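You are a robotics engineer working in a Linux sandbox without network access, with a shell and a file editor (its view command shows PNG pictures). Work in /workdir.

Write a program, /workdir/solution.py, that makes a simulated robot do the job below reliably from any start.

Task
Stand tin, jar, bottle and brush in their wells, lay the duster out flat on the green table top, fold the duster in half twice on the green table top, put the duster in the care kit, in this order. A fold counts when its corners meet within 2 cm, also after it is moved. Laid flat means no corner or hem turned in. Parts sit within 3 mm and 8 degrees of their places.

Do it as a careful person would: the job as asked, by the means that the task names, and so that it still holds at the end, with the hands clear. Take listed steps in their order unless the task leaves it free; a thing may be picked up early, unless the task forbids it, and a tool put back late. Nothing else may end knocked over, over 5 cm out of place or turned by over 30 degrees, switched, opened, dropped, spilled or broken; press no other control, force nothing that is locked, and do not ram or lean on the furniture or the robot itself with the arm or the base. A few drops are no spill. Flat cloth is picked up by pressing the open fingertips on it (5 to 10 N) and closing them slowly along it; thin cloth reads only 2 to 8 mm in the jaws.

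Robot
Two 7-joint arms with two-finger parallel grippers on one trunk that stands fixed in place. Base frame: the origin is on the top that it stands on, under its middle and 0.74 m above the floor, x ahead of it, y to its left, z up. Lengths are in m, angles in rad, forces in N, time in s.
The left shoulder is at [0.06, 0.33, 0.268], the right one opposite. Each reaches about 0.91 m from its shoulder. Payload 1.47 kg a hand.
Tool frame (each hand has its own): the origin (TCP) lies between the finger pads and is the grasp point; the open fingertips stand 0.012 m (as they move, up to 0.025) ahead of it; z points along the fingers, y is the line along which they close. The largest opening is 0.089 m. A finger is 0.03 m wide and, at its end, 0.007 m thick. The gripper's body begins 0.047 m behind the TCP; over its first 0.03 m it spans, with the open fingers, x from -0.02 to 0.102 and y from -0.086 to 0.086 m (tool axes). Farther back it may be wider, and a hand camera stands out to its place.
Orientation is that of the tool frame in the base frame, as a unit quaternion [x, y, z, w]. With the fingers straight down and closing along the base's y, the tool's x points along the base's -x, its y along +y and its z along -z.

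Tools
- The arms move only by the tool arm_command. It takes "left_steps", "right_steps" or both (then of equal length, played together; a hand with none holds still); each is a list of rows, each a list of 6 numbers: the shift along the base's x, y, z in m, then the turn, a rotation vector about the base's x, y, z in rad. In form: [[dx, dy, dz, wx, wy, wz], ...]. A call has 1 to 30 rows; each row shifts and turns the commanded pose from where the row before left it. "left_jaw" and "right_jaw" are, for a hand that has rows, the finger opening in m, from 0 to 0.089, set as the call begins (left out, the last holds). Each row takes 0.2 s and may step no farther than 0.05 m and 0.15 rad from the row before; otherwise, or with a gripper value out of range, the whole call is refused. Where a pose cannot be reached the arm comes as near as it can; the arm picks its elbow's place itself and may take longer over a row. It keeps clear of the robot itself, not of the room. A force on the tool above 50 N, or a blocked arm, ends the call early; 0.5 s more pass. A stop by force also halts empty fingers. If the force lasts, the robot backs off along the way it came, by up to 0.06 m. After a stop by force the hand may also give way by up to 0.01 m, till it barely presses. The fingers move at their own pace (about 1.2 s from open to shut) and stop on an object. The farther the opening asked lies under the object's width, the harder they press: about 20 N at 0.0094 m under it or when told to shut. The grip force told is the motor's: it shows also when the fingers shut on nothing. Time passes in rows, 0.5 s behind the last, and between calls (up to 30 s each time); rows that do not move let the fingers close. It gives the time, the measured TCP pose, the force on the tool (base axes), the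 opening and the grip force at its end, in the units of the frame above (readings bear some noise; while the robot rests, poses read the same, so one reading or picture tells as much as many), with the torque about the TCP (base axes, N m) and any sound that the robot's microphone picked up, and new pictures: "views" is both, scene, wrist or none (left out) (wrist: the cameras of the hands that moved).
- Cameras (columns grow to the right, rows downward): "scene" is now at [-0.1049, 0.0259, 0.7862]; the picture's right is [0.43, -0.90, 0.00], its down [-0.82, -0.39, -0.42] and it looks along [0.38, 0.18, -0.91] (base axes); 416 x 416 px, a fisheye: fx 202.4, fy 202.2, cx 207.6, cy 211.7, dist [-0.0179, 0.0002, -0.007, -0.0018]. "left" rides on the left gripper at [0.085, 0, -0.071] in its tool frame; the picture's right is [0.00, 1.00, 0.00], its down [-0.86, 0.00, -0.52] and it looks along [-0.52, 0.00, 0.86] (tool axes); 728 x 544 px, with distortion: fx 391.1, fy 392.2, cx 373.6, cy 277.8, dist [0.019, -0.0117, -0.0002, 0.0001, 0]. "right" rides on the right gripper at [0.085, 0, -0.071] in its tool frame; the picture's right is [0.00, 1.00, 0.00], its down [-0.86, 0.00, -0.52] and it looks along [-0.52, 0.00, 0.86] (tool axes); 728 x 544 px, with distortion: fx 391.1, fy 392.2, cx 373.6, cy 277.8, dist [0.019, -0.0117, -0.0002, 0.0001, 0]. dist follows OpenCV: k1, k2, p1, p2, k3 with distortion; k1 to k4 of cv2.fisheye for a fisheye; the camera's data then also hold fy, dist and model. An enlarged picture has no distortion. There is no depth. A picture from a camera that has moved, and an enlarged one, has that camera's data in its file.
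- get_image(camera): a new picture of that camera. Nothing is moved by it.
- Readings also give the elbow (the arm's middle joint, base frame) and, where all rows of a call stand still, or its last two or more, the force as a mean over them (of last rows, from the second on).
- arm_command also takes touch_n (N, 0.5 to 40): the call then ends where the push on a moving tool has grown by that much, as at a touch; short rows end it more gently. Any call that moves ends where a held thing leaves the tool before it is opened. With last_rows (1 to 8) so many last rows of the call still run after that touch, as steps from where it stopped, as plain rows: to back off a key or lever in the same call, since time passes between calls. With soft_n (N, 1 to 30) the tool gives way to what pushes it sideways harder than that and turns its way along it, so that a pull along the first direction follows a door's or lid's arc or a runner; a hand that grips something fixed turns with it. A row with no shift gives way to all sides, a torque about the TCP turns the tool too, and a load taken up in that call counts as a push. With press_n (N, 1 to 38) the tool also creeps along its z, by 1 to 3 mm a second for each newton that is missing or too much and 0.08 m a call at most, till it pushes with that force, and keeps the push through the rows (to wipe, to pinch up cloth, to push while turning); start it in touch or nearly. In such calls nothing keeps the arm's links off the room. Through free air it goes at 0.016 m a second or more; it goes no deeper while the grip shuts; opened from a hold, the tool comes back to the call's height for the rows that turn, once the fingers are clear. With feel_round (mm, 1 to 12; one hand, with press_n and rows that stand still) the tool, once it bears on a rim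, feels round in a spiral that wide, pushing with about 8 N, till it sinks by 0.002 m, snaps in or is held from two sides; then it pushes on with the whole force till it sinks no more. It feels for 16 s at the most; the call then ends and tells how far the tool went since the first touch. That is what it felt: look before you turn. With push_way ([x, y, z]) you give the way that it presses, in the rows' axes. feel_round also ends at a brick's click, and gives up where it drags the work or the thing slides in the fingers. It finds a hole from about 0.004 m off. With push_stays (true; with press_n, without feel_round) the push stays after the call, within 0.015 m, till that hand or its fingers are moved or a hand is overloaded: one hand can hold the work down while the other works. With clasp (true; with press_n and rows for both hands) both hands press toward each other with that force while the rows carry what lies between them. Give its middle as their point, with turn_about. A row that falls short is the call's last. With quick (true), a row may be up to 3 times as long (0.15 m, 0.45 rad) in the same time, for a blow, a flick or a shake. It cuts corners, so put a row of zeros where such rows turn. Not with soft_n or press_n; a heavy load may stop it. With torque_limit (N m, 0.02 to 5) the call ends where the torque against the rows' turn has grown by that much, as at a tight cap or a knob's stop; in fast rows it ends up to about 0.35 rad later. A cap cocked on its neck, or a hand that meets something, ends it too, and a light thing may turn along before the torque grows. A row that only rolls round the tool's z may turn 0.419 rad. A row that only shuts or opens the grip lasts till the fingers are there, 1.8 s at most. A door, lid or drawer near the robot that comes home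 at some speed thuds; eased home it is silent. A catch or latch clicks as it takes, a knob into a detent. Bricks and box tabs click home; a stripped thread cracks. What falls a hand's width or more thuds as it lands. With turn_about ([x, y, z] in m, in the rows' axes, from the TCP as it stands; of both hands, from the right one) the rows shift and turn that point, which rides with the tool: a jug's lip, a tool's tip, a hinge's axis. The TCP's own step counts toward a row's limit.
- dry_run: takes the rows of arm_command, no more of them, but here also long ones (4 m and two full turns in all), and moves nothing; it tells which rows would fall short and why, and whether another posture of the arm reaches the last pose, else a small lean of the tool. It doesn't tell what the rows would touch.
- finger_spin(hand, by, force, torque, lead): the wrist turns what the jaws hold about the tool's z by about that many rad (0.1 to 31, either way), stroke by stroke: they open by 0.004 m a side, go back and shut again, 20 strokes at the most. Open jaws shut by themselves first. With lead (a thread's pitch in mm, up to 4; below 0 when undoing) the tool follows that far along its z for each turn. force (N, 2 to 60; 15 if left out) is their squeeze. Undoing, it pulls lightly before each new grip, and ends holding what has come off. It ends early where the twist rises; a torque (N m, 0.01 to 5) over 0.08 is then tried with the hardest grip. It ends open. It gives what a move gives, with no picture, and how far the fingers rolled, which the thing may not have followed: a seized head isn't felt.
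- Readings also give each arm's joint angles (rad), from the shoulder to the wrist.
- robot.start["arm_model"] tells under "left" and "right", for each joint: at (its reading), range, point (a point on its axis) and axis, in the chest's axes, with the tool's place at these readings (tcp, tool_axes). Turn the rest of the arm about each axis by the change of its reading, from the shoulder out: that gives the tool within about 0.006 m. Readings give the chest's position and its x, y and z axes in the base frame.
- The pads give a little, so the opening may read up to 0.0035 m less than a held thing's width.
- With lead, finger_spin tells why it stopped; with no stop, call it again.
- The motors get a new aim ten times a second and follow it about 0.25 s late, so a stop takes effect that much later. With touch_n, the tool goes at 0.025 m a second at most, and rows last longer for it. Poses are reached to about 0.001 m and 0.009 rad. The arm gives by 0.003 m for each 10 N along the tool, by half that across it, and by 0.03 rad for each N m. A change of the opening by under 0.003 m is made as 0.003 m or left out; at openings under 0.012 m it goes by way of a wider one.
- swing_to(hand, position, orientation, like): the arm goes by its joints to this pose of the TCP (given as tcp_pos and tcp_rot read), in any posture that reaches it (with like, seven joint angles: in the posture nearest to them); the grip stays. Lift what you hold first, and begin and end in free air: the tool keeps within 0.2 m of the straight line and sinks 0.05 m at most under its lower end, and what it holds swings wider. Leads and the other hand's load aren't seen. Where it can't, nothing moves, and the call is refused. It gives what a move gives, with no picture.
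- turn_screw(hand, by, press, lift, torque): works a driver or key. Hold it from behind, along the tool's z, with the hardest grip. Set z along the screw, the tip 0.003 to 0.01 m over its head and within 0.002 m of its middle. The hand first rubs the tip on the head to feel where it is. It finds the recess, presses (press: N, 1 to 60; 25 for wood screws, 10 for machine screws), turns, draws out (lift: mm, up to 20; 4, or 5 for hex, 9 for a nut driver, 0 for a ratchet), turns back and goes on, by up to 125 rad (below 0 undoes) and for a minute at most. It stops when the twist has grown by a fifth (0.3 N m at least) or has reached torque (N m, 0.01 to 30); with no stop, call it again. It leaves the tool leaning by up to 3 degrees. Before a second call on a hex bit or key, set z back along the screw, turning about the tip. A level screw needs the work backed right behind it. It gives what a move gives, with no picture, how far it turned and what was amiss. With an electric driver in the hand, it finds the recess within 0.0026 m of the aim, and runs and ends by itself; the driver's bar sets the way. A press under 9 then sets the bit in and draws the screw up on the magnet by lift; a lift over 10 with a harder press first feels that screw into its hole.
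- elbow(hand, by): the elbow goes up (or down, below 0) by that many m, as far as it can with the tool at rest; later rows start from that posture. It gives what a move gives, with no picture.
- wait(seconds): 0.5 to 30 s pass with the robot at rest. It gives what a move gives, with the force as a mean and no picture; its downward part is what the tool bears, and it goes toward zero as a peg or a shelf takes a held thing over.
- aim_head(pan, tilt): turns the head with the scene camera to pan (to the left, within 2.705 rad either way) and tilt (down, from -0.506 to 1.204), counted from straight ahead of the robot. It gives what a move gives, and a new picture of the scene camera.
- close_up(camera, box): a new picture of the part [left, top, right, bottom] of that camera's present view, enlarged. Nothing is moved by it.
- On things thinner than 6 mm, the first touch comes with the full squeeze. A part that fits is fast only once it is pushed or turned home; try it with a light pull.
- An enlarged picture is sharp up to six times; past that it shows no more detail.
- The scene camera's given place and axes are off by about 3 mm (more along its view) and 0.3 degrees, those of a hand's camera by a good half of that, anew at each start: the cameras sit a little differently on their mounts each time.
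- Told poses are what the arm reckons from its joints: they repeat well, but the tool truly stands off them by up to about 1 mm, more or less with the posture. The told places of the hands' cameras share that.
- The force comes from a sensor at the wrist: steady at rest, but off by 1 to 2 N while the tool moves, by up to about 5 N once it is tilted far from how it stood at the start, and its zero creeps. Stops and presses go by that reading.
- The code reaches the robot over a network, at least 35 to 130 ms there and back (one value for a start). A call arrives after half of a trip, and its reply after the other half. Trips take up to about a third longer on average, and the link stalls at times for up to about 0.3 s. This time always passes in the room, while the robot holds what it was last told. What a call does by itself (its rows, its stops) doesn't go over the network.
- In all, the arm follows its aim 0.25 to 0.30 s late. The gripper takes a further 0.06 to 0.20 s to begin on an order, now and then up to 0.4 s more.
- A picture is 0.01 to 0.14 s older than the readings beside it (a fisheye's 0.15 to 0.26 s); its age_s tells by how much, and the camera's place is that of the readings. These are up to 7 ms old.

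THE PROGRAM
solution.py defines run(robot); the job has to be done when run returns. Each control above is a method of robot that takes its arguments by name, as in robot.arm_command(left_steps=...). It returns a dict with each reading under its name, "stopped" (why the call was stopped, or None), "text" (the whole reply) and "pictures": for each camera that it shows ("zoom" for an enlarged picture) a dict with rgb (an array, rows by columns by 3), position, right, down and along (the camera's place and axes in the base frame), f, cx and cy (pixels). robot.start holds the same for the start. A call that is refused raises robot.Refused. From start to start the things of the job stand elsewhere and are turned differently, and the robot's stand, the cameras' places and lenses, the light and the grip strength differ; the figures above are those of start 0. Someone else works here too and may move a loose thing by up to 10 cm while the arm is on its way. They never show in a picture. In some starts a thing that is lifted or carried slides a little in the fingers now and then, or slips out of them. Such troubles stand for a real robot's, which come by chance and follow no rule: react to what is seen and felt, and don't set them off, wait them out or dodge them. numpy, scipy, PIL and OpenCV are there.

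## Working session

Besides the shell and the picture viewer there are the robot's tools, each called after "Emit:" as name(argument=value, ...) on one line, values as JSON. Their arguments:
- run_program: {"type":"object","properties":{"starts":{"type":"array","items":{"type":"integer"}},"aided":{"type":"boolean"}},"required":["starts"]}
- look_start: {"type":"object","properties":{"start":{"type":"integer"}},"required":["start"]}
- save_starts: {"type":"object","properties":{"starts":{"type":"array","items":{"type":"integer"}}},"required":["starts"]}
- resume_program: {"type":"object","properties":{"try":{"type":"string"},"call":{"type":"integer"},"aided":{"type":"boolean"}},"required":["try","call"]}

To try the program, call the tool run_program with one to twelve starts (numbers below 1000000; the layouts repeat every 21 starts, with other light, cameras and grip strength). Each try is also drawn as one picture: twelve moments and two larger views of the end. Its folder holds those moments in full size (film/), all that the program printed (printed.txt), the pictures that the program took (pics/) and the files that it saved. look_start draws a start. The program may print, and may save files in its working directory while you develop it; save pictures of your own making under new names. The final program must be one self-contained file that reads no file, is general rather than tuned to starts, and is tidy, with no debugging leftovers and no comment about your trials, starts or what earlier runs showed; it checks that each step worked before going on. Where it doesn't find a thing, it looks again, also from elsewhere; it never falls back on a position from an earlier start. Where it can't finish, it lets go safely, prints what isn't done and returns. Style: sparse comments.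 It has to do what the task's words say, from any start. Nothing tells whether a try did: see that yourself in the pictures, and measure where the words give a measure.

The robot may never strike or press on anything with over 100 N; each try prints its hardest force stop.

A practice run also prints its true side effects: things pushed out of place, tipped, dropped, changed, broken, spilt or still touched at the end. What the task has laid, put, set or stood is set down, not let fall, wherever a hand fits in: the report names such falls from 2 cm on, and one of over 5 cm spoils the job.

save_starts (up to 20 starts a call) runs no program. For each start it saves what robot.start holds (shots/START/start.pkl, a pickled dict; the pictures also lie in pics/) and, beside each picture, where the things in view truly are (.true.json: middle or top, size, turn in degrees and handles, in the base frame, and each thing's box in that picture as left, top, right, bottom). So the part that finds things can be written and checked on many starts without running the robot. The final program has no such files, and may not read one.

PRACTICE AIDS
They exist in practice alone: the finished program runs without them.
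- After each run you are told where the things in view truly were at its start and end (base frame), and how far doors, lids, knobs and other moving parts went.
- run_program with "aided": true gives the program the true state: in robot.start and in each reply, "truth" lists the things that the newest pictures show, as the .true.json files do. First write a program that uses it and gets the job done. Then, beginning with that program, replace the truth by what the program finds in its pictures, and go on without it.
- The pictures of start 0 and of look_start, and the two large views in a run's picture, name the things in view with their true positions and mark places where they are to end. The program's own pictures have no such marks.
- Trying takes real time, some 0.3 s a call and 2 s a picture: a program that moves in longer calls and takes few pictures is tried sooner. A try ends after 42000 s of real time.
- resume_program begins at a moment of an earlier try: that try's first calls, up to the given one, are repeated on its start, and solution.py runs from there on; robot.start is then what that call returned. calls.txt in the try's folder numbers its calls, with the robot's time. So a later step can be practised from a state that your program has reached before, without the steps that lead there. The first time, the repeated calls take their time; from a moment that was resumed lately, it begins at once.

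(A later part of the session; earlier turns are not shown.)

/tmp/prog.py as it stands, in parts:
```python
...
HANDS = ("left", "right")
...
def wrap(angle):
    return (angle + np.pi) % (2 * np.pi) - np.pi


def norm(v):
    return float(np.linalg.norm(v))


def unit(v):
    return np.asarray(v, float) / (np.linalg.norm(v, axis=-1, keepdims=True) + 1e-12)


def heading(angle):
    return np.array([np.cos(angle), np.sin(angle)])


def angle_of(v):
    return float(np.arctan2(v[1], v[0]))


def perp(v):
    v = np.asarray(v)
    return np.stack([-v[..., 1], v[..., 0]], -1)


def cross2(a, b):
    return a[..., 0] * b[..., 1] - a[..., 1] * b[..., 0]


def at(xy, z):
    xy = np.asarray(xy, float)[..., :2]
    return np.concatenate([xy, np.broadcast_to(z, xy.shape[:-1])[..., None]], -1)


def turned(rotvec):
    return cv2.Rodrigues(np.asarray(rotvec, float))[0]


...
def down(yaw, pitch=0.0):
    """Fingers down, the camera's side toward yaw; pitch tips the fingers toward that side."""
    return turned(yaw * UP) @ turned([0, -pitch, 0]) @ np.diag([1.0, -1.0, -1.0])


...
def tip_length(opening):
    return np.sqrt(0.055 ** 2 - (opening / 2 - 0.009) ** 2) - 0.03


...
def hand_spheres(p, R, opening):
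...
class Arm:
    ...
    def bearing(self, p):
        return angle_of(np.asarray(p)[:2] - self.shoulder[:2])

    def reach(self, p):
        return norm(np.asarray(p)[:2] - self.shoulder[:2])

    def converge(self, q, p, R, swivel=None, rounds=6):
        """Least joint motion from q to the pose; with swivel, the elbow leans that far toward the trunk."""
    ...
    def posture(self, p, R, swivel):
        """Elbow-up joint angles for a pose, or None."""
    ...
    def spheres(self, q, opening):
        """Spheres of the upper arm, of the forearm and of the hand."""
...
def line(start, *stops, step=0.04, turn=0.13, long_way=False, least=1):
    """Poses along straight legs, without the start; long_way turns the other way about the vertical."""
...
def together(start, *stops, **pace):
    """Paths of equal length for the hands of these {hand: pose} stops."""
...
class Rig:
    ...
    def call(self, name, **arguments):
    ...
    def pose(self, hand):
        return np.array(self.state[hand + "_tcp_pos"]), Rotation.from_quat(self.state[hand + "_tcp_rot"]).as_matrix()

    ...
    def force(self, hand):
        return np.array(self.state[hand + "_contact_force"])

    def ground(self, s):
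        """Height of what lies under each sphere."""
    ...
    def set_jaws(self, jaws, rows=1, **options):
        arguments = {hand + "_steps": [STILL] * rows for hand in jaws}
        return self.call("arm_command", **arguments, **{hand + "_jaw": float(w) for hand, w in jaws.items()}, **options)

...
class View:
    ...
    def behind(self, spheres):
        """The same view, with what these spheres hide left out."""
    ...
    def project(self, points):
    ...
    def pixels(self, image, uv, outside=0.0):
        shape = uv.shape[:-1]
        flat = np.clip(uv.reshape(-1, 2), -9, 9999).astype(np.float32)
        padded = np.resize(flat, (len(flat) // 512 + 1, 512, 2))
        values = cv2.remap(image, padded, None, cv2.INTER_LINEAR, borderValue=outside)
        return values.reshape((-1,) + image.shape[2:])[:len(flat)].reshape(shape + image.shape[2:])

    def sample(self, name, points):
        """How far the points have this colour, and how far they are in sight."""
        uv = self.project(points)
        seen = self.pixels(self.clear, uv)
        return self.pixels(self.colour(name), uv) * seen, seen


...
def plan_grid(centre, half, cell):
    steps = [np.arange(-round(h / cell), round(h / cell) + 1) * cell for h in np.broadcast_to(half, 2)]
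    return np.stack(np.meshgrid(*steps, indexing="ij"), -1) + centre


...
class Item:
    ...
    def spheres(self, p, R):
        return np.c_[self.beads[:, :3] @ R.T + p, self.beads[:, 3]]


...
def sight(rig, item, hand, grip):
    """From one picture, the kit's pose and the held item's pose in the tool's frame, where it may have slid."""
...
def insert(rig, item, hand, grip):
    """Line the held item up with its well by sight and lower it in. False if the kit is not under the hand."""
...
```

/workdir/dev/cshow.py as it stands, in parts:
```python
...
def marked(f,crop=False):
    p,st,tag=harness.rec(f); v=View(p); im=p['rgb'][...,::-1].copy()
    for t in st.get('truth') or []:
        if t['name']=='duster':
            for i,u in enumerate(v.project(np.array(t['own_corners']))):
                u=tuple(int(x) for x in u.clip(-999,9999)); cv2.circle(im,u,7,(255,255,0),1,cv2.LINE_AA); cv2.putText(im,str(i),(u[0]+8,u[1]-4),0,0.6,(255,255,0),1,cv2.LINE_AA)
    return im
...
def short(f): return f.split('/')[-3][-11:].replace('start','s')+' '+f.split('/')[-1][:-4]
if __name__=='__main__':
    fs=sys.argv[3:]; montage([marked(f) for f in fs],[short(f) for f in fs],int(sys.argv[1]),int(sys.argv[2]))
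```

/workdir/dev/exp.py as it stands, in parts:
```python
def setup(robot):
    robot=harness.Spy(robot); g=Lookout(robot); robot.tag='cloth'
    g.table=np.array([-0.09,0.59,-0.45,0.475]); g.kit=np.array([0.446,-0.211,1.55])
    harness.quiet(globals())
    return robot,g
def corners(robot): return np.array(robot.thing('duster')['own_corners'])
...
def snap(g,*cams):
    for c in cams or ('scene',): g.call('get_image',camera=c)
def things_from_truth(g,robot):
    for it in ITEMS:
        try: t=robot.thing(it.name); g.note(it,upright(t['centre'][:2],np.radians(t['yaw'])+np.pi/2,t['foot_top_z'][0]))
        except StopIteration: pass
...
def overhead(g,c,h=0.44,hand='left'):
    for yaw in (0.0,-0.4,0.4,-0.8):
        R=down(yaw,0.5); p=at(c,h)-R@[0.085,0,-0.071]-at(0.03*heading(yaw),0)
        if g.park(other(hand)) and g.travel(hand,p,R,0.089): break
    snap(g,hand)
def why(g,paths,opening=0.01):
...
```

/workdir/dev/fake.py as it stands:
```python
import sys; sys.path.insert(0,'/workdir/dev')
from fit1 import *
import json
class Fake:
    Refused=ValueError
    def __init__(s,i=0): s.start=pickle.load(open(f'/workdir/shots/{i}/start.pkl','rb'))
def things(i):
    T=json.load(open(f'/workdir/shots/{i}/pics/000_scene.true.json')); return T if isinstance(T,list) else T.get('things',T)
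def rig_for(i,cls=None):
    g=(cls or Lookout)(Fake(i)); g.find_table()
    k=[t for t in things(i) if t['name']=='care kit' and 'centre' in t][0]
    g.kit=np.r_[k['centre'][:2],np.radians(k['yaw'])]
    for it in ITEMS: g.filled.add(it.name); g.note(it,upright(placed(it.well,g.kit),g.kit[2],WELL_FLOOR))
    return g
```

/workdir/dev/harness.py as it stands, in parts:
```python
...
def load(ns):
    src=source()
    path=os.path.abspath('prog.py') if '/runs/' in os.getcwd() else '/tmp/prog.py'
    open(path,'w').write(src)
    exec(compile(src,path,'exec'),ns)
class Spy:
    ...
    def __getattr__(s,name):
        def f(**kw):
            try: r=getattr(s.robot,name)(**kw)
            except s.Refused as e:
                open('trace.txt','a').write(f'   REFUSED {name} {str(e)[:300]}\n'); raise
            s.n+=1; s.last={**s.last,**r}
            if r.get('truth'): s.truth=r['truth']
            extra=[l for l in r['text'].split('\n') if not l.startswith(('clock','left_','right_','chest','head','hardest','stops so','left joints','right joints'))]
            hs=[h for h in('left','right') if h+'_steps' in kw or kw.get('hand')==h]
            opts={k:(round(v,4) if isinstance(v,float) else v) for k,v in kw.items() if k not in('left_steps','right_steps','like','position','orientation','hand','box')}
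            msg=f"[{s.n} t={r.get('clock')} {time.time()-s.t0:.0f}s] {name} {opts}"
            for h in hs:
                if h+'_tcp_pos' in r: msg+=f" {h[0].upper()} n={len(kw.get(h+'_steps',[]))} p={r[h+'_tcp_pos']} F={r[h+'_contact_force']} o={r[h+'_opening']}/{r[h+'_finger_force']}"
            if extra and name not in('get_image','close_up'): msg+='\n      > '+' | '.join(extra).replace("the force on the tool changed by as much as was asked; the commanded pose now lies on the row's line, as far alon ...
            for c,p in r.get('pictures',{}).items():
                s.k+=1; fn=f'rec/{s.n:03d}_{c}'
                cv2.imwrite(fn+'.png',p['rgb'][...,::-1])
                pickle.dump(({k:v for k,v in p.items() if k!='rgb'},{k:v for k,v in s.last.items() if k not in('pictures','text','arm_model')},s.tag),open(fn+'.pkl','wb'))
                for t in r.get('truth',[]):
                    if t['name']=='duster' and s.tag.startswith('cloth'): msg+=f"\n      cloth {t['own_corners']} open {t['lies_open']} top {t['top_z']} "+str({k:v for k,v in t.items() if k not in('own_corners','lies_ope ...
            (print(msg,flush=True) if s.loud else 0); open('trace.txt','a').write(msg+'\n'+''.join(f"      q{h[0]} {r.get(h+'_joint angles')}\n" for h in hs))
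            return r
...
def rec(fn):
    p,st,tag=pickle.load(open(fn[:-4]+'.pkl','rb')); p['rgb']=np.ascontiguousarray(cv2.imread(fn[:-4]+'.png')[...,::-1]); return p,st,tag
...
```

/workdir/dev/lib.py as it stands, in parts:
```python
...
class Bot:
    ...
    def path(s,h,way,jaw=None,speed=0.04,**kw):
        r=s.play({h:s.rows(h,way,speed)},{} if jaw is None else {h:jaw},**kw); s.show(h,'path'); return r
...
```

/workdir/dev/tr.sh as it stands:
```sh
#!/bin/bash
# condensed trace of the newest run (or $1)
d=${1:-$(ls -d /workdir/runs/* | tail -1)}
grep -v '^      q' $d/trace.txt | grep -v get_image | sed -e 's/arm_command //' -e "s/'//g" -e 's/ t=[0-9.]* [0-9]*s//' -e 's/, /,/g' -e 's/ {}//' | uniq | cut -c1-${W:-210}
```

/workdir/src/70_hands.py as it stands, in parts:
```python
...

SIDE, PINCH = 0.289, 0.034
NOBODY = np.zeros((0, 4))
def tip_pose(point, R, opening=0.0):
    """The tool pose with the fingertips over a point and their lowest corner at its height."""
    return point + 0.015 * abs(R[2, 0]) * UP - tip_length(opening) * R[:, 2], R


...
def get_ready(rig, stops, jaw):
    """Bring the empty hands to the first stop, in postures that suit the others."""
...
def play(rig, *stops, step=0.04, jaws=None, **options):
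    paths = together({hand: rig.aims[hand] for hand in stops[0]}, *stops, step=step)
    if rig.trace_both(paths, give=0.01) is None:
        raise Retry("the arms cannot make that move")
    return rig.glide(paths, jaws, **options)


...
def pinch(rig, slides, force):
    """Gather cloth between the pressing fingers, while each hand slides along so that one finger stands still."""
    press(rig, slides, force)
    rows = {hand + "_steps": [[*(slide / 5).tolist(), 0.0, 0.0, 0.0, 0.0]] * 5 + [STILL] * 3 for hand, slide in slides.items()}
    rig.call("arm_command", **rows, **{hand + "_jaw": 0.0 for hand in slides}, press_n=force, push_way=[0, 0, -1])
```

```bash
cd /workdir && bash dev/tr.sh | grep -E 'cloth|##|jaw'; python3 dev/cshow.py 3 400 runs/041_start2/rec/*.png
```

```text
[2] {left_jaw: 0.06} L n=6 p=[0.4882,0.2645,0.071] F=[-0.6,0.5,0.1] o=0.06/0.0
[6] {left_jaw: 0.0,press_n: 6,push_way: [0,0,-1]} L n=8 p=[0.4886,0.2651,0.0276] F=[-1.1,-0.6,6.7] o=0.0128/23.9
      cloth [[0.414,-0.13,0.006],[0.398,-0.207,0.071],[0.368,-0.212,0.049],[0.371,-0.221,0.065]] open 0.13 top 0.163
      cloth [[0.395,-0.122,0.006],[0.389,-0.177,0.017],[0.37,-0.184,0.02],[0.37,-0.168,0.018]] open 0.18 top 0.053
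      cloth [[0.395,-0.124,0.006],[0.39,-0.178,0.017],[0.371,-0.185,0.02],[0.371,-0.17,0.018]] open 0.18 top 0.056
[14] {left_jaw: 0.06,press_n: 3,push_way: [0,0,-1]} L n=7 p=[0.4373,-0.1221,0.0334] F=[-0.3,0.2,0.3] o=0.0596/0.3
      cloth [[0.396,-0.14,0.006],[0.385,-0.197,0.016],[0.365,-0.203,0.019],[0.367,-0.2,0.02]] open 0.2 top 0.036
      cloth [[0.396,-0.14,0.006],[0.385,-0.197,0.017],[0.366,-0.203,0.02],[0.368,-0.199,0.022]] open 0.2 top 0.035
[19] {right_jaw: 0.089} R n=7 p=[0.3666,-0.1595,0.196] F=[0.0,0.4,0.0] o=0.0884/0.0
      cloth [[0.396,-0.14,0.006],[0.385,-0.197,0.017],[0.366,-0.203,0.02],[0.368,-0.199,0.022]] open 0.2 top 0.035
```

View /workdir/viz/m.png

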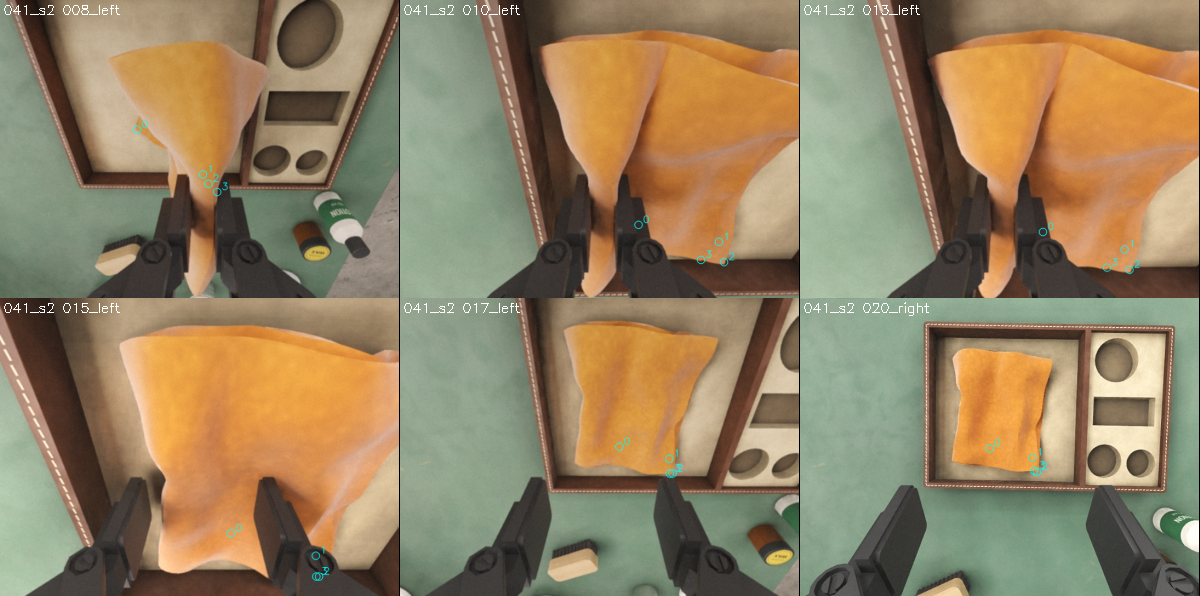

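```bash
cd /workdir && cat >> src/70_hands.py <<'E'


def leaning(rig, hand, point, yaw, opening=0.0, level=False):
    """A pose with the fingertips at a point, leant as the reach asks; level keeps both tips at one height."""
    arm = rig.arms[hand]
    tilt = np.interp(arm.reach(point) + 0.3 * max(point[2] - 0.12, 0), [0.1, 0.33, 0.58, 0.85], [-0.65, 0, 0, 0.6])
    if level:
        return tip_pose(point, down(yaw, tilt * np.cos(yaw - arm.bearing(point))), opening)
    return tip_pose(point, turned(at(-tilt * perp(heading(arm.bearing(point))), 0.0)) @ down(yaw), opening)


def tips(rig, hand):
    p, R = rig.aims[hand]
    return p + tip_length(0.0) * R[:, 2]


def tighten(rig, most):
    """Draw the hands apart till the cloth between them is taut; gives the span."""
    way = unit(at(tips(rig, "left") - tips(rig, "right"), 0.0))

    def pull():
        return (rig.force("right") - rig.force("left")) @ way / 2

    def spread(by):
        play(rig, {hand: (rig.aims[hand][0] + sign * by / 2 * way, rig.aims[hand][1]) for hand, sign in zip(HANDS, (1, -1))})

    slack = pull()
    while norm(tips(rig, "left") - tips(rig, "right")) < most and pull() - slack < 1.2:
        spread(0.01)
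    spread(-0.012)
    return norm(tips(rig, "left") - tips(rig, "right"))
E
cat > solution.py <<'E'
import sys; sys.path.insert(0,'/workdir/dev')
import harness; harness.load(globals()); exec(open('/workdir/dev/exp.py').read())
def relay(robot,g,pair,way,C):
    c=C.mean(0); jaw=0.036; sg={'left':1,'right':-1}
    src={h:C[i]+0.025*unit(c-C[i]) for h,i in pair.items()}
    yaw={h:wrap(2*angle_of(c-C[i]))/2 for h,i in pair.items()}
    end={h:way*sg[h]*np.pi/4 for h in HANDS}
    x1=0.275 if way<0 else 0.55; mid=0.13
    def low(z,w): return {h:leaning(g,h,at(src[h],z),yaw[h],w,True) for h in HANDS}
    def air(t,z,span): return {h:leaning(g,h,np.array([x1+way*t,mid+sg[h]*span/2,z]),end[h]) for h in HANDS}
    def lay(span): return [air(-0.32,0.27,span),air(-0.27,0.235,span),air(-0.02,0.008,span),air(0,0.006,span)]
    S=[low(0.05,jaw),low(0.013,jaw),low(0.03,0),air(-0.15,0.25,0.21),air(-0.32,0.3,0.21)]
    if not get_ready(g,S+lay(0.24),jaw): raise RuntimeError('not ready')
    play(g,S[1]); pinch(g,{h:np.zeros(2) for h in HANDS},5); snap(g,'left','right')
    play(g,*S[2:],step=0.03); span=tighten(g,0.3); print('span',span); g.call('wait',seconds=1.0); snap(g,'scene')
    play(g,*lay(span),step=0.03); snap(g,'left','right')
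    g.set_jaws({h:0.05 for h in HANDS}); play(g,air(0.01,0.08,span+0.02))
    overhead(g,[0.41,0.13],0.42)
def run(robot):
    robot,g=setup(robot); things_from_truth(g,robot); C=corners(robot)[:,:2]; C[1]=C[0]+C[2]-C[3]
    relay(robot,g,{'left':0,'right':3},-1,C)
E
```

```text
(no output)
```

Emit:
resume_program(try="026_start2", call=158, aided=true)

```text
start 2: the program crashed; ended at 242 s after 0 calls; force stops 0; side effects: none; picture: runs/042_start2/film.png
truly, at the start (base frame, m): care kit middle [0.446, -0.211, 0.015], turned 89.0 degrees; horsehair brush middle [0.196, -0.072, 0.018], turned -155.0 degrees; balm tin middle [0.058, -0.196, 0.014], turned 173.0 degrees; wax jar middle [0.232, -0.367, 0.021], turned 79.0 degrees; lotion bottle middle [0.296, -0.381, 0.042], turned 95.0 degrees; duster middle [0.375, 0.19, 0.02], its own corners [[0.407, 0.06, 0.001], [0.388, 0.19, 0.001], [0.276, 0.295, 0.001], [0.43, 0.174, 0.021]], 20% lying open; green table top top [0.25, 0.012, 0.0], turned 0.0 degrees; care kit top [0.447, -0.161, 0.005], turned 89.0 degrees
truly, at the end (base frame, m): care kit middle [0.446, -0.211, 0.015], turned 89.0 degrees; horsehair brush middle [0.196, -0.072, 0.018], turned -155.0 degrees; balm tin middle [0.058, -0.196, 0.014], turned 173.0 degrees; wax jar middle [0.232, -0.367, 0.021], turned 79.0 degrees; lotion bottle middle [0.296, -0.381, 0.042], turned 95.0 degrees; duster middle [0.394, 0.153, 0.002], its own corners [[0.262, 0.304, 0.008], [0.539, 0.276, 0.018], [0.532, 0.0, 0.001], [0.244, 0.017, 0.006]], 97% lying open; green table top top [0.25, 0.012, 0.0], turned 0.0 degrees; care kit top [0.447, -0.161, 0.005], turned 89.0 degrees
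Traceback (most recent call last):
  File "solution.py", line 21, in run
    relay(robot,g,{'left':0,'right':3},-1,C)
    ~~~~~^^^^^^^^^^^^^^^^^^^^^^^^^^^^^^^^^^^
  File "solution.py", line 13, in relay
    if not get_ready(g,S+lay(0.24),jaw): raise RuntimeError('not ready')
                                         ^^^^^^^^^^^^^^^^^^^^^^^^^^^^^^^
RuntimeError: not ready
```

```bash
cd /workdir && bash dev/tr.sh | grep -E 'cloth|##|jaw: 0.0,'; python3 dev/cshow.py 3 400 runs/042_start2/rec/*.png
```

```text
grep: /workdir/runs/042_start2/trace.txt: No such file or directory
Traceback (most recent call last):
  File "/workdir/dev/cshow.py", line 20, in <module>
    fs=sys.argv[3:]; montage([marked(f) for f in fs],[short(f) for f in fs],int(sys.argv[1]),int(sys.argv[2]))
                              ~~~~~~^^^
  File "/workdir/dev/cshow.py", line 5, in marked
    p,st,tag=harness.rec(f); v=View(p); im=p['rgb'][...,::-1].copy()
             ~~~~~~~~~~~^^^
  File "/workdir/dev/harness.py", line 44, in rec
    p,st,tag=pickle.load(open(fn[:-4]+'.pkl','rb')); p['rgb']=np.ascontiguousarray(cv2.imread(fn[:-4]+'.png')[...,::-1]); return p,st,tag
                         ~~~~^^^^^^^^^^^^^^^^^^^^^
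FileNotFoundError: [Errno 2] No such file or directory: 'runs/042_start2/rec/*.pkl'
```

```bash
cd /workdir && cat >> dev/exp.py <<'E'
def terms(g,h,q,opening,partner=NOBODY):
    arm=g.arms[h]; upper,lower,tool=arm.spheres(q,opening); moving=np.vstack([upper[5:],lower,tool])
    T=dict(slack=(arm.slack(q)-0.04)/10,wall=g.table[3]-0.005-(moving[:,1]+moving[:,3]).max(),far=g.table[1]+0.12-(tool[:,0]+tool[:,3]).max(),trunk=gap(moving,TRUNK)-0.015,partner=gap(moving,partner)-0.015,
           self=gap(np.vstack([lower[3:],tool]),upper[:9])-0.01,things=gap(tool,np.vstack(list(g.things.values())))-0.004 if g.things else 1,ground=(tool[:,2]-tool[:,3]*0.9-g.ground(tool)).min()+0.002,low=(lower[:,2]-lower[:,3]).min()-0.05,
           q2=abs(q[1])-0.3 if h=='left' else 1)
    return {n:round(float(v),4) for n,v in T.items() if v<0}
def diagnose(g,S,jaw):
    ok={}
    for h in S[0]:
        ok[h]=[]
        for sw in (0.8,1.0,0.55,0.3,0) if h=='left' else (0,-0.35,0.35,-0.7,0.7):
            q=q0=g.arms[h].posture(*S[0][h],sw); msg='no start' if q is None else None
            for k in range(len(S)-1):
                for pose in line(S[k][h],S[k+1][h]):
                    if msg: break
                    q=g.arms[h].converge(q,*pose)
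                    bad='ik' if q is None else terms(g,h,q,jaw if k==0 else 0.01)
                    if bad: msg=f'leg {k} {bad} {pose[0].round(2)}'
            print(h,sw,msg)
            if not msg: ok[h].append(q0)
    if len(ok)==2 and all(ok.values()):
        for h in ok: g.state[h+'_joint angles']=ok[h][0]
        print('both',why(g,together(*S)))
E
cat > /tmp/m.py <<'E'
import sys,time; sys.path.insert(0,'dev')
from fake import *
exec(open('solution.py').read())
g=rig_for(2); g.things={}; g.table=np.array([-0.09,0.59,-0.45,0.475])
def get_ready(g,S,jaw): diagnose(g,S,jaw); sys.exit()
C=np.array([(0.262,0.304),(0.55,0.287),(0.532,0.0),(0.244,0.017)])
relay(None,g,{'left':0,'right':3},-1,C)
E
python3 /tmp/m.py
```

```text
left 0.8 leg 0 {'self': -0.0088} [0.28 0.28 0.04]
left 1.0 leg 0 {'self': -0.0068} [0.28 0.28 0.04]
left 0.55 leg 0 {'self': -0.002} [0.28 0.28 0.04]
left 0.3 leg 3 {'q2': -0.0183} [0.46 0.24 0.28]
left 0 leg 0 {'wall': -0.0033, 'q2': -0.048} [0.28 0.28 0.04]
right 0 None
right -0.35 None
right 0.35 None
right -0.7 None
right 0.7 None
```

```bash
cd /workdir && python3 - <<'E'
s=open('src/70_hands.py').read()
s=s.replace('''        return tip_pose(point, down(yaw, tilt * np.cos(yaw - arm.bearing(point))), opening)''','''        along = np.cos(yaw - arm.bearing(point))
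        return tip_pose(point, down(yaw, np.clip(tilt * along / (0.85 * along ** 2 + 0.15), -0.45, 0.45)), opening)''')
open('src/70_hands.py','w').write(s)
E
python3 /tmp/m.py
```

```text
left 0.8 leg 5 {'q2': -0.0244} [0.55 0.25 0.26]
left 1.0 None
left 0.55 leg 3 {'q2': -0.0254} [0.49 0.24 0.29]
left 0.3 leg 0 {'q2': -0.0507} [0.28 0.28 0.04]
left 0 leg 0 {'q2': -0.1377} [0.28 0.28 0.04]
right 0 None
right -0.35 None
right 0.35 None
right -0.7 None
right 0.7 None
both None
```

Emit:
resume_program(try="026_start2", call=158, aided=true)

```text
start 2: the program ran to its end; ended at 294 s after 33 calls; force stops 0; side effects: none; picture: runs/043_start2/film.png
truly, at the start (base frame, m): care kit middle [0.446, -0.211, 0.015], turned 89.0 degrees; horsehair brush middle [0.196, -0.072, 0.018], turned -155.0 degrees; balm tin middle [0.058, -0.196, 0.014], turned 173.0 degrees; wax jar middle [0.232, -0.367, 0.021], turned 79.0 degrees; lotion bottle middle [0.296, -0.381, 0.042], turned 95.0 degrees; duster middle [0.375, 0.19, 0.02], its own corners [[0.407, 0.06, 0.001], [0.388, 0.19, 0.001], [0.276, 0.295, 0.001], [0.43, 0.174, 0.021]], 20% lying open; green table top top [0.25, 0.012, 0.0], turned 0.0 degrees; care kit top [0.447, -0.161, 0.005], turned 89.0 degrees
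truly, at the end (base frame, m): care kit middle [0.446, -0.211, 0.015], turned 89.0 degrees; horsehair brush middle [0.196, -0.072, 0.018], turned -155.0 degrees; balm tin middle [0.058, -0.196, 0.014], turned 173.0 degrees; wax jar middle [0.232, -0.367, 0.021], turned 79.0 degrees; lotion bottle middle [0.296, -0.381, 0.042], turned 95.0 degrees; duster middle [0.454, 0.259, 0.007], its own corners [[0.254, 0.294, 0.001], [0.482, 0.278, 0.001], [0.633, 0.276, -0.033], [0.531, 0.253, 0.001]], 49% lying open; green table top top [0.25, 0.012, 0.0], turned 0.0 degrees; care kit top [0.447, -0.161, 0.005], turned 89.0 degrees
```

```bash
cd /workdir && bash dev/tr.sh | grep -E 'cloth|##|jaw: 0.0,'; python3 dev/cshow.py 3 400 runs/043_start2/rec/*.png
```

```text
[8] {left_jaw: 0.0,right_jaw: 0.0,press_n: 5,push_way: [0,0,-1]} L n=8 p=[0.2848,0.2784,0.0291] F=[-1.7,0.3,8.7] o=0.002/8.2 R n=8 p=[0.2628,0.0349,0.0252] F=[-0.1,-0.3,4.9] o=0.0004/0.8
      cloth [[0.253,0.298,0.002],[0.527,0.276,0.018],[0.522,-0.002,0.001],[0.241,0.018,0.001]] open 0.88 top 0.018
## span 0.29028649017104713
      cloth [[0.573,0.289,0.281],[0.569,0.223,0.079],[0.669,0.269,-0.051],[0.623,0.28,0.054]] open 0.14 top 0.308
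      cloth [[0.26,0.298,0.001],[0.482,0.278,0.001],[0.636,0.277,-0.027],[0.531,0.253,0.001]] open 0.49 top 0.023
      cloth [[0.254,0.294,0.001],[0.482,0.278,0.001],[0.633,0.276,-0.033],[0.531,0.253,0.001]] open 0.49 top 0.024
```

View /workdir/viz/m.png

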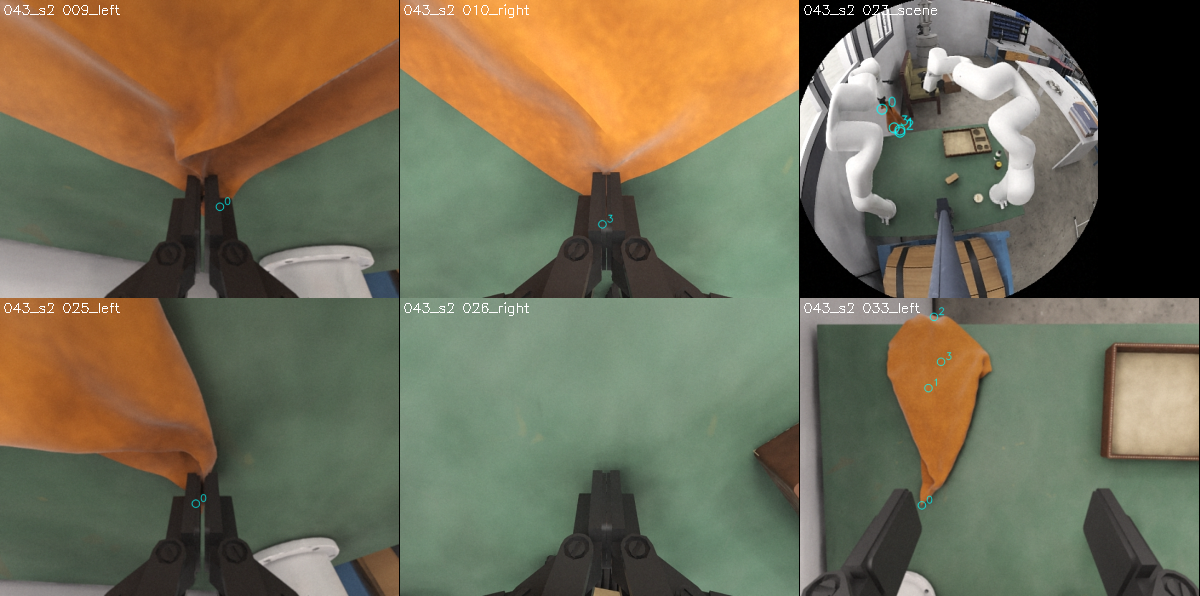

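```bash
cd /workdir && cat > src/65_outline.py <<'E'
# ---------------------------------------------------------------- the duster's outline

SIDE, CELL = 0.289, 0.0015


class Corner:
    """A convex bend of the outline. Its quality tells how much it looks like one of the cloth's own corners."""

    def __init__(self, rim, index):
        def legs(near, far):
            steps = np.arange(int(near / CELL), int(far / CELL))
            return [rim[(index + sign * steps) % len(rim)] for sign in (1, -1)]

        self.index, self.point = index, rim[index]
        near, far = ([unit(leg.mean(0) - self.point) for leg in legs(*span)] for span in ((0.008, 0.02), (0.03, 0.055)))
        self.angle, tip = (np.arccos(np.clip(a @ b, -1, 1)) for a, b in (far, near))
        self.inward = unit(perp(far[0] - far[1]))
        bent = max(abs(cross2(a, b)) for a, b in zip(near, far))
        square = np.interp(np.degrees(self.angle), [25, 60, 80, 98, 125, 160], [0.55, 0.6, 1.0, 1.0, 0.3, 0.0])
        self.quality = square * np.interp(tip - self.angle, [0.15, 0.6], [1.0, 0.5]) * np.interp(bent, [0.15, 0.5], [1.0, 0.7])


class Outline:
    def __init__(self, grid, mask):
        self.grid, self.mask, self.points = grid, mask, grid[mask]
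        self.area, self.centre = mask.sum() * CELL ** 2, grid[mask].mean(0)
        self.depth = ndimage.distance_transform_edt(mask) * CELL
        rim = max(cv2.findContours(mask.astype(np.uint8), cv2.RETR_EXTERNAL, cv2.CHAIN_APPROX_NONE)[0], key=len)[:, 0]
        rim = ndimage.gaussian_filter1d(grid[rim[:, 1], rim[:, 0]], 0.8, axis=0, mode="wrap")
        rim = rim if cross2(rim, np.roll(rim, -1, 0)).sum() > 0 else rim[::-1]
        run = np.r_[0, np.linalg.norm(np.diff(rim, axis=0), axis=1).cumsum()]
        self.rim = rim = np.stack([np.interp(np.arange(0, run[-1], CELL), run, v) for v in rim.T], -1)
        bend = sum(np.arctan2(cross2(a, b), (a * b).sum(1))
                   for a, b in ((rim - np.roll(rim, k, 0), np.roll(rim, -k, 0) - rim) for k in (6, 20))) / 2
        peaks = np.flatnonzero((bend == ndimage.maximum_filter1d(bend, 41, mode="wrap")) & (bend > 0.4))
        self.corners = [Corner(rim, index) for index in peaks]

    def inside(self, points):
        """How deep in the outline the points lie."""
        where = (np.asarray(points) - self.grid[0, 0]) / CELL
        return ndimage.map_coordinates(self.depth, np.moveaxis(np.atleast_2d(where), -1, 0), order=1)

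    def waviness(self, a, b):
        """How far the rim between two corners strays from a straight line."""
        rim, count = np.roll(self.rim, -a.index, 0), (b.index - a.index) % len(self.rim)
        return min(np.abs(cross2(part - a.point, unit(b.point - a.point))).max() for part in (rim[:count + 1], rim[count:]))

    def quad(self):
        """The four points of the rim that reach farthest toward the corners of its box, counterclockwise."""
        yaw = np.radians(cv2.minAreaRect(self.rim.astype(np.float32))[2])
        return np.array([self.rim[(self.rim @ heading(yaw + (k + 0.5) * np.pi / 2)).argmax()] for k in range(4)])


def sides_of(quad):
    return np.linalg.norm(np.roll(quad, -1, 0) - quad, axis=1)


def outline_in(views, grid, height=0.003):
    """The cloth's outline from these views, or None, and the points of it that border on what is not in sight."""
    hits, seen = np.zeros((2,) + grid.shape[:2], np.float32)
    for view in views:
        more, shown = view.sample("orange", at(grid, height))
        hits, seen = np.where(shown > 0.99, more, hits), np.maximum(seen, shown)
    labels, count = ndimage.label(ndimage.binary_opening(hits > 0.5, iterations=1))
    if not count:
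        return None, []
    mask = ndimage.binary_fill_holes(labels == 1 + np.bincount(labels.ravel())[1:].argmax())
    if mask.sum() * CELL ** 2 < 0.002:
        return None, []
    return Outline(grid, mask), grid[ndimage.binary_dilation(mask, iterations=3) & ~mask & (seen < 0.99)]
E
sed -i 's/^SIDE, PINCH = 0.289, 0.034$//' src/70_hands.py
cat > dev/oshow.py <<'E'
"""oshow.py cols cell pics...: plan view with outline, corners and the true corners"""
import sys; sys.path.insert(0,'/workdir/dev')
from cshow import *
def plan(f,px=330,half=0.27,o=None,marks=()):
    p,st,tag=harness.rec(f); v=View(p); cam=f[:-4].split('_')[-1]
    if cam in HANDS: v=v.behind(hand_spheres(np.array(st[cam+'_tcp_pos']),Rotation.from_quat(st[cam+'_tcp_rot']).as_matrix(),st[cam+'_opening']))
    o,cut=outline_in([v],plan_grid([0.35,0.1],[0.3,0.42],CELL))
    c=(o.points.min(0)+o.points.max(0))/2 if o else np.array([0.4,0.15]); s=px/(2*half)
    G=plan_grid(c,half,1/s)[::-1,::-1]; im=np.ascontiguousarray(v.pixels(p['rgb'][...,::-1].copy(),v.project(at(G,0.003))))
    uv=lambda q:(int(px/2-(q[1]-c[1])*s),int(px/2-(q[0]-c[0])*s))
    for t in st.get('truth') or []:
        if t['name']=='duster':
            for i,q in enumerate(t['own_corners']): cv2.circle(im,uv(q),4,(255,255,0),1,cv2.LINE_AA); cv2.putText(im,str(i),(uv(q)[0]+4,uv(q)[1]+12),0,0.35,(255,255,0),1,cv2.LINE_AA)
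    if o:
        for k in o.corners:
            if k.quality>0.25: cv2.line(im,uv(k.point),uv(k.point-0.012*k.inward),(255,255,255),1); cv2.putText(im,f'{k.quality*100:.0f}',tuple(np.add(uv(k.point-0.022*k.inward),(-7,3)).tolist()),0,0.35,(255,255,255),1,cv2.LINE_AA)
        for q in cut[::10]: cv2.circle(im,uv(q),1,(0,0,255),-1)
    for q in marks: cv2.drawMarker(im,uv(q),(255,0,0),cv2.MARKER_CROSS,9,2)
    cv2.putText(im,short(f).replace('_left','').replace('_right','')+(f' {o.area/SIDE**2:.2f}' if o else ''),(2,11),0,0.38,(255,255,255),1,cv2.LINE_AA)
    return im[:px,:px]
def sheet(ims,cols,out='viz/m.png'):
    while len(ims)%cols: ims.append(ims[0]*0)
    cv2.imwrite(out,np.vstack([np.hstack(ims[i:i+cols]) for i in range(0,len(ims),cols)]))
if __name__=='__main__':
    sheet([plan(f,int(sys.argv[2])) for f in sys.argv[3:]],int(sys.argv[1]))
E
python3 - <<'E'
import glob,sys; sys.path.insert(0,'dev')
import harness
fs=[]
for d in sorted(glob.glob('runs/0*_start2')):
    if d[5:8]<'015': continue
    for f in sorted(glob.glob(d+'/rec/*left.png')):
        p,st,tag=harness.rec(f)
        if p['position'][2]>0.3 and p['along'][2]<-0.95: fs.append(f)
open('/tmp/fs','w').write(' '.join(fs)); print(len(fs))
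E
python3 dev/oshow.py 5 290 $(cat /tmp/fs)
```

```text
11
```

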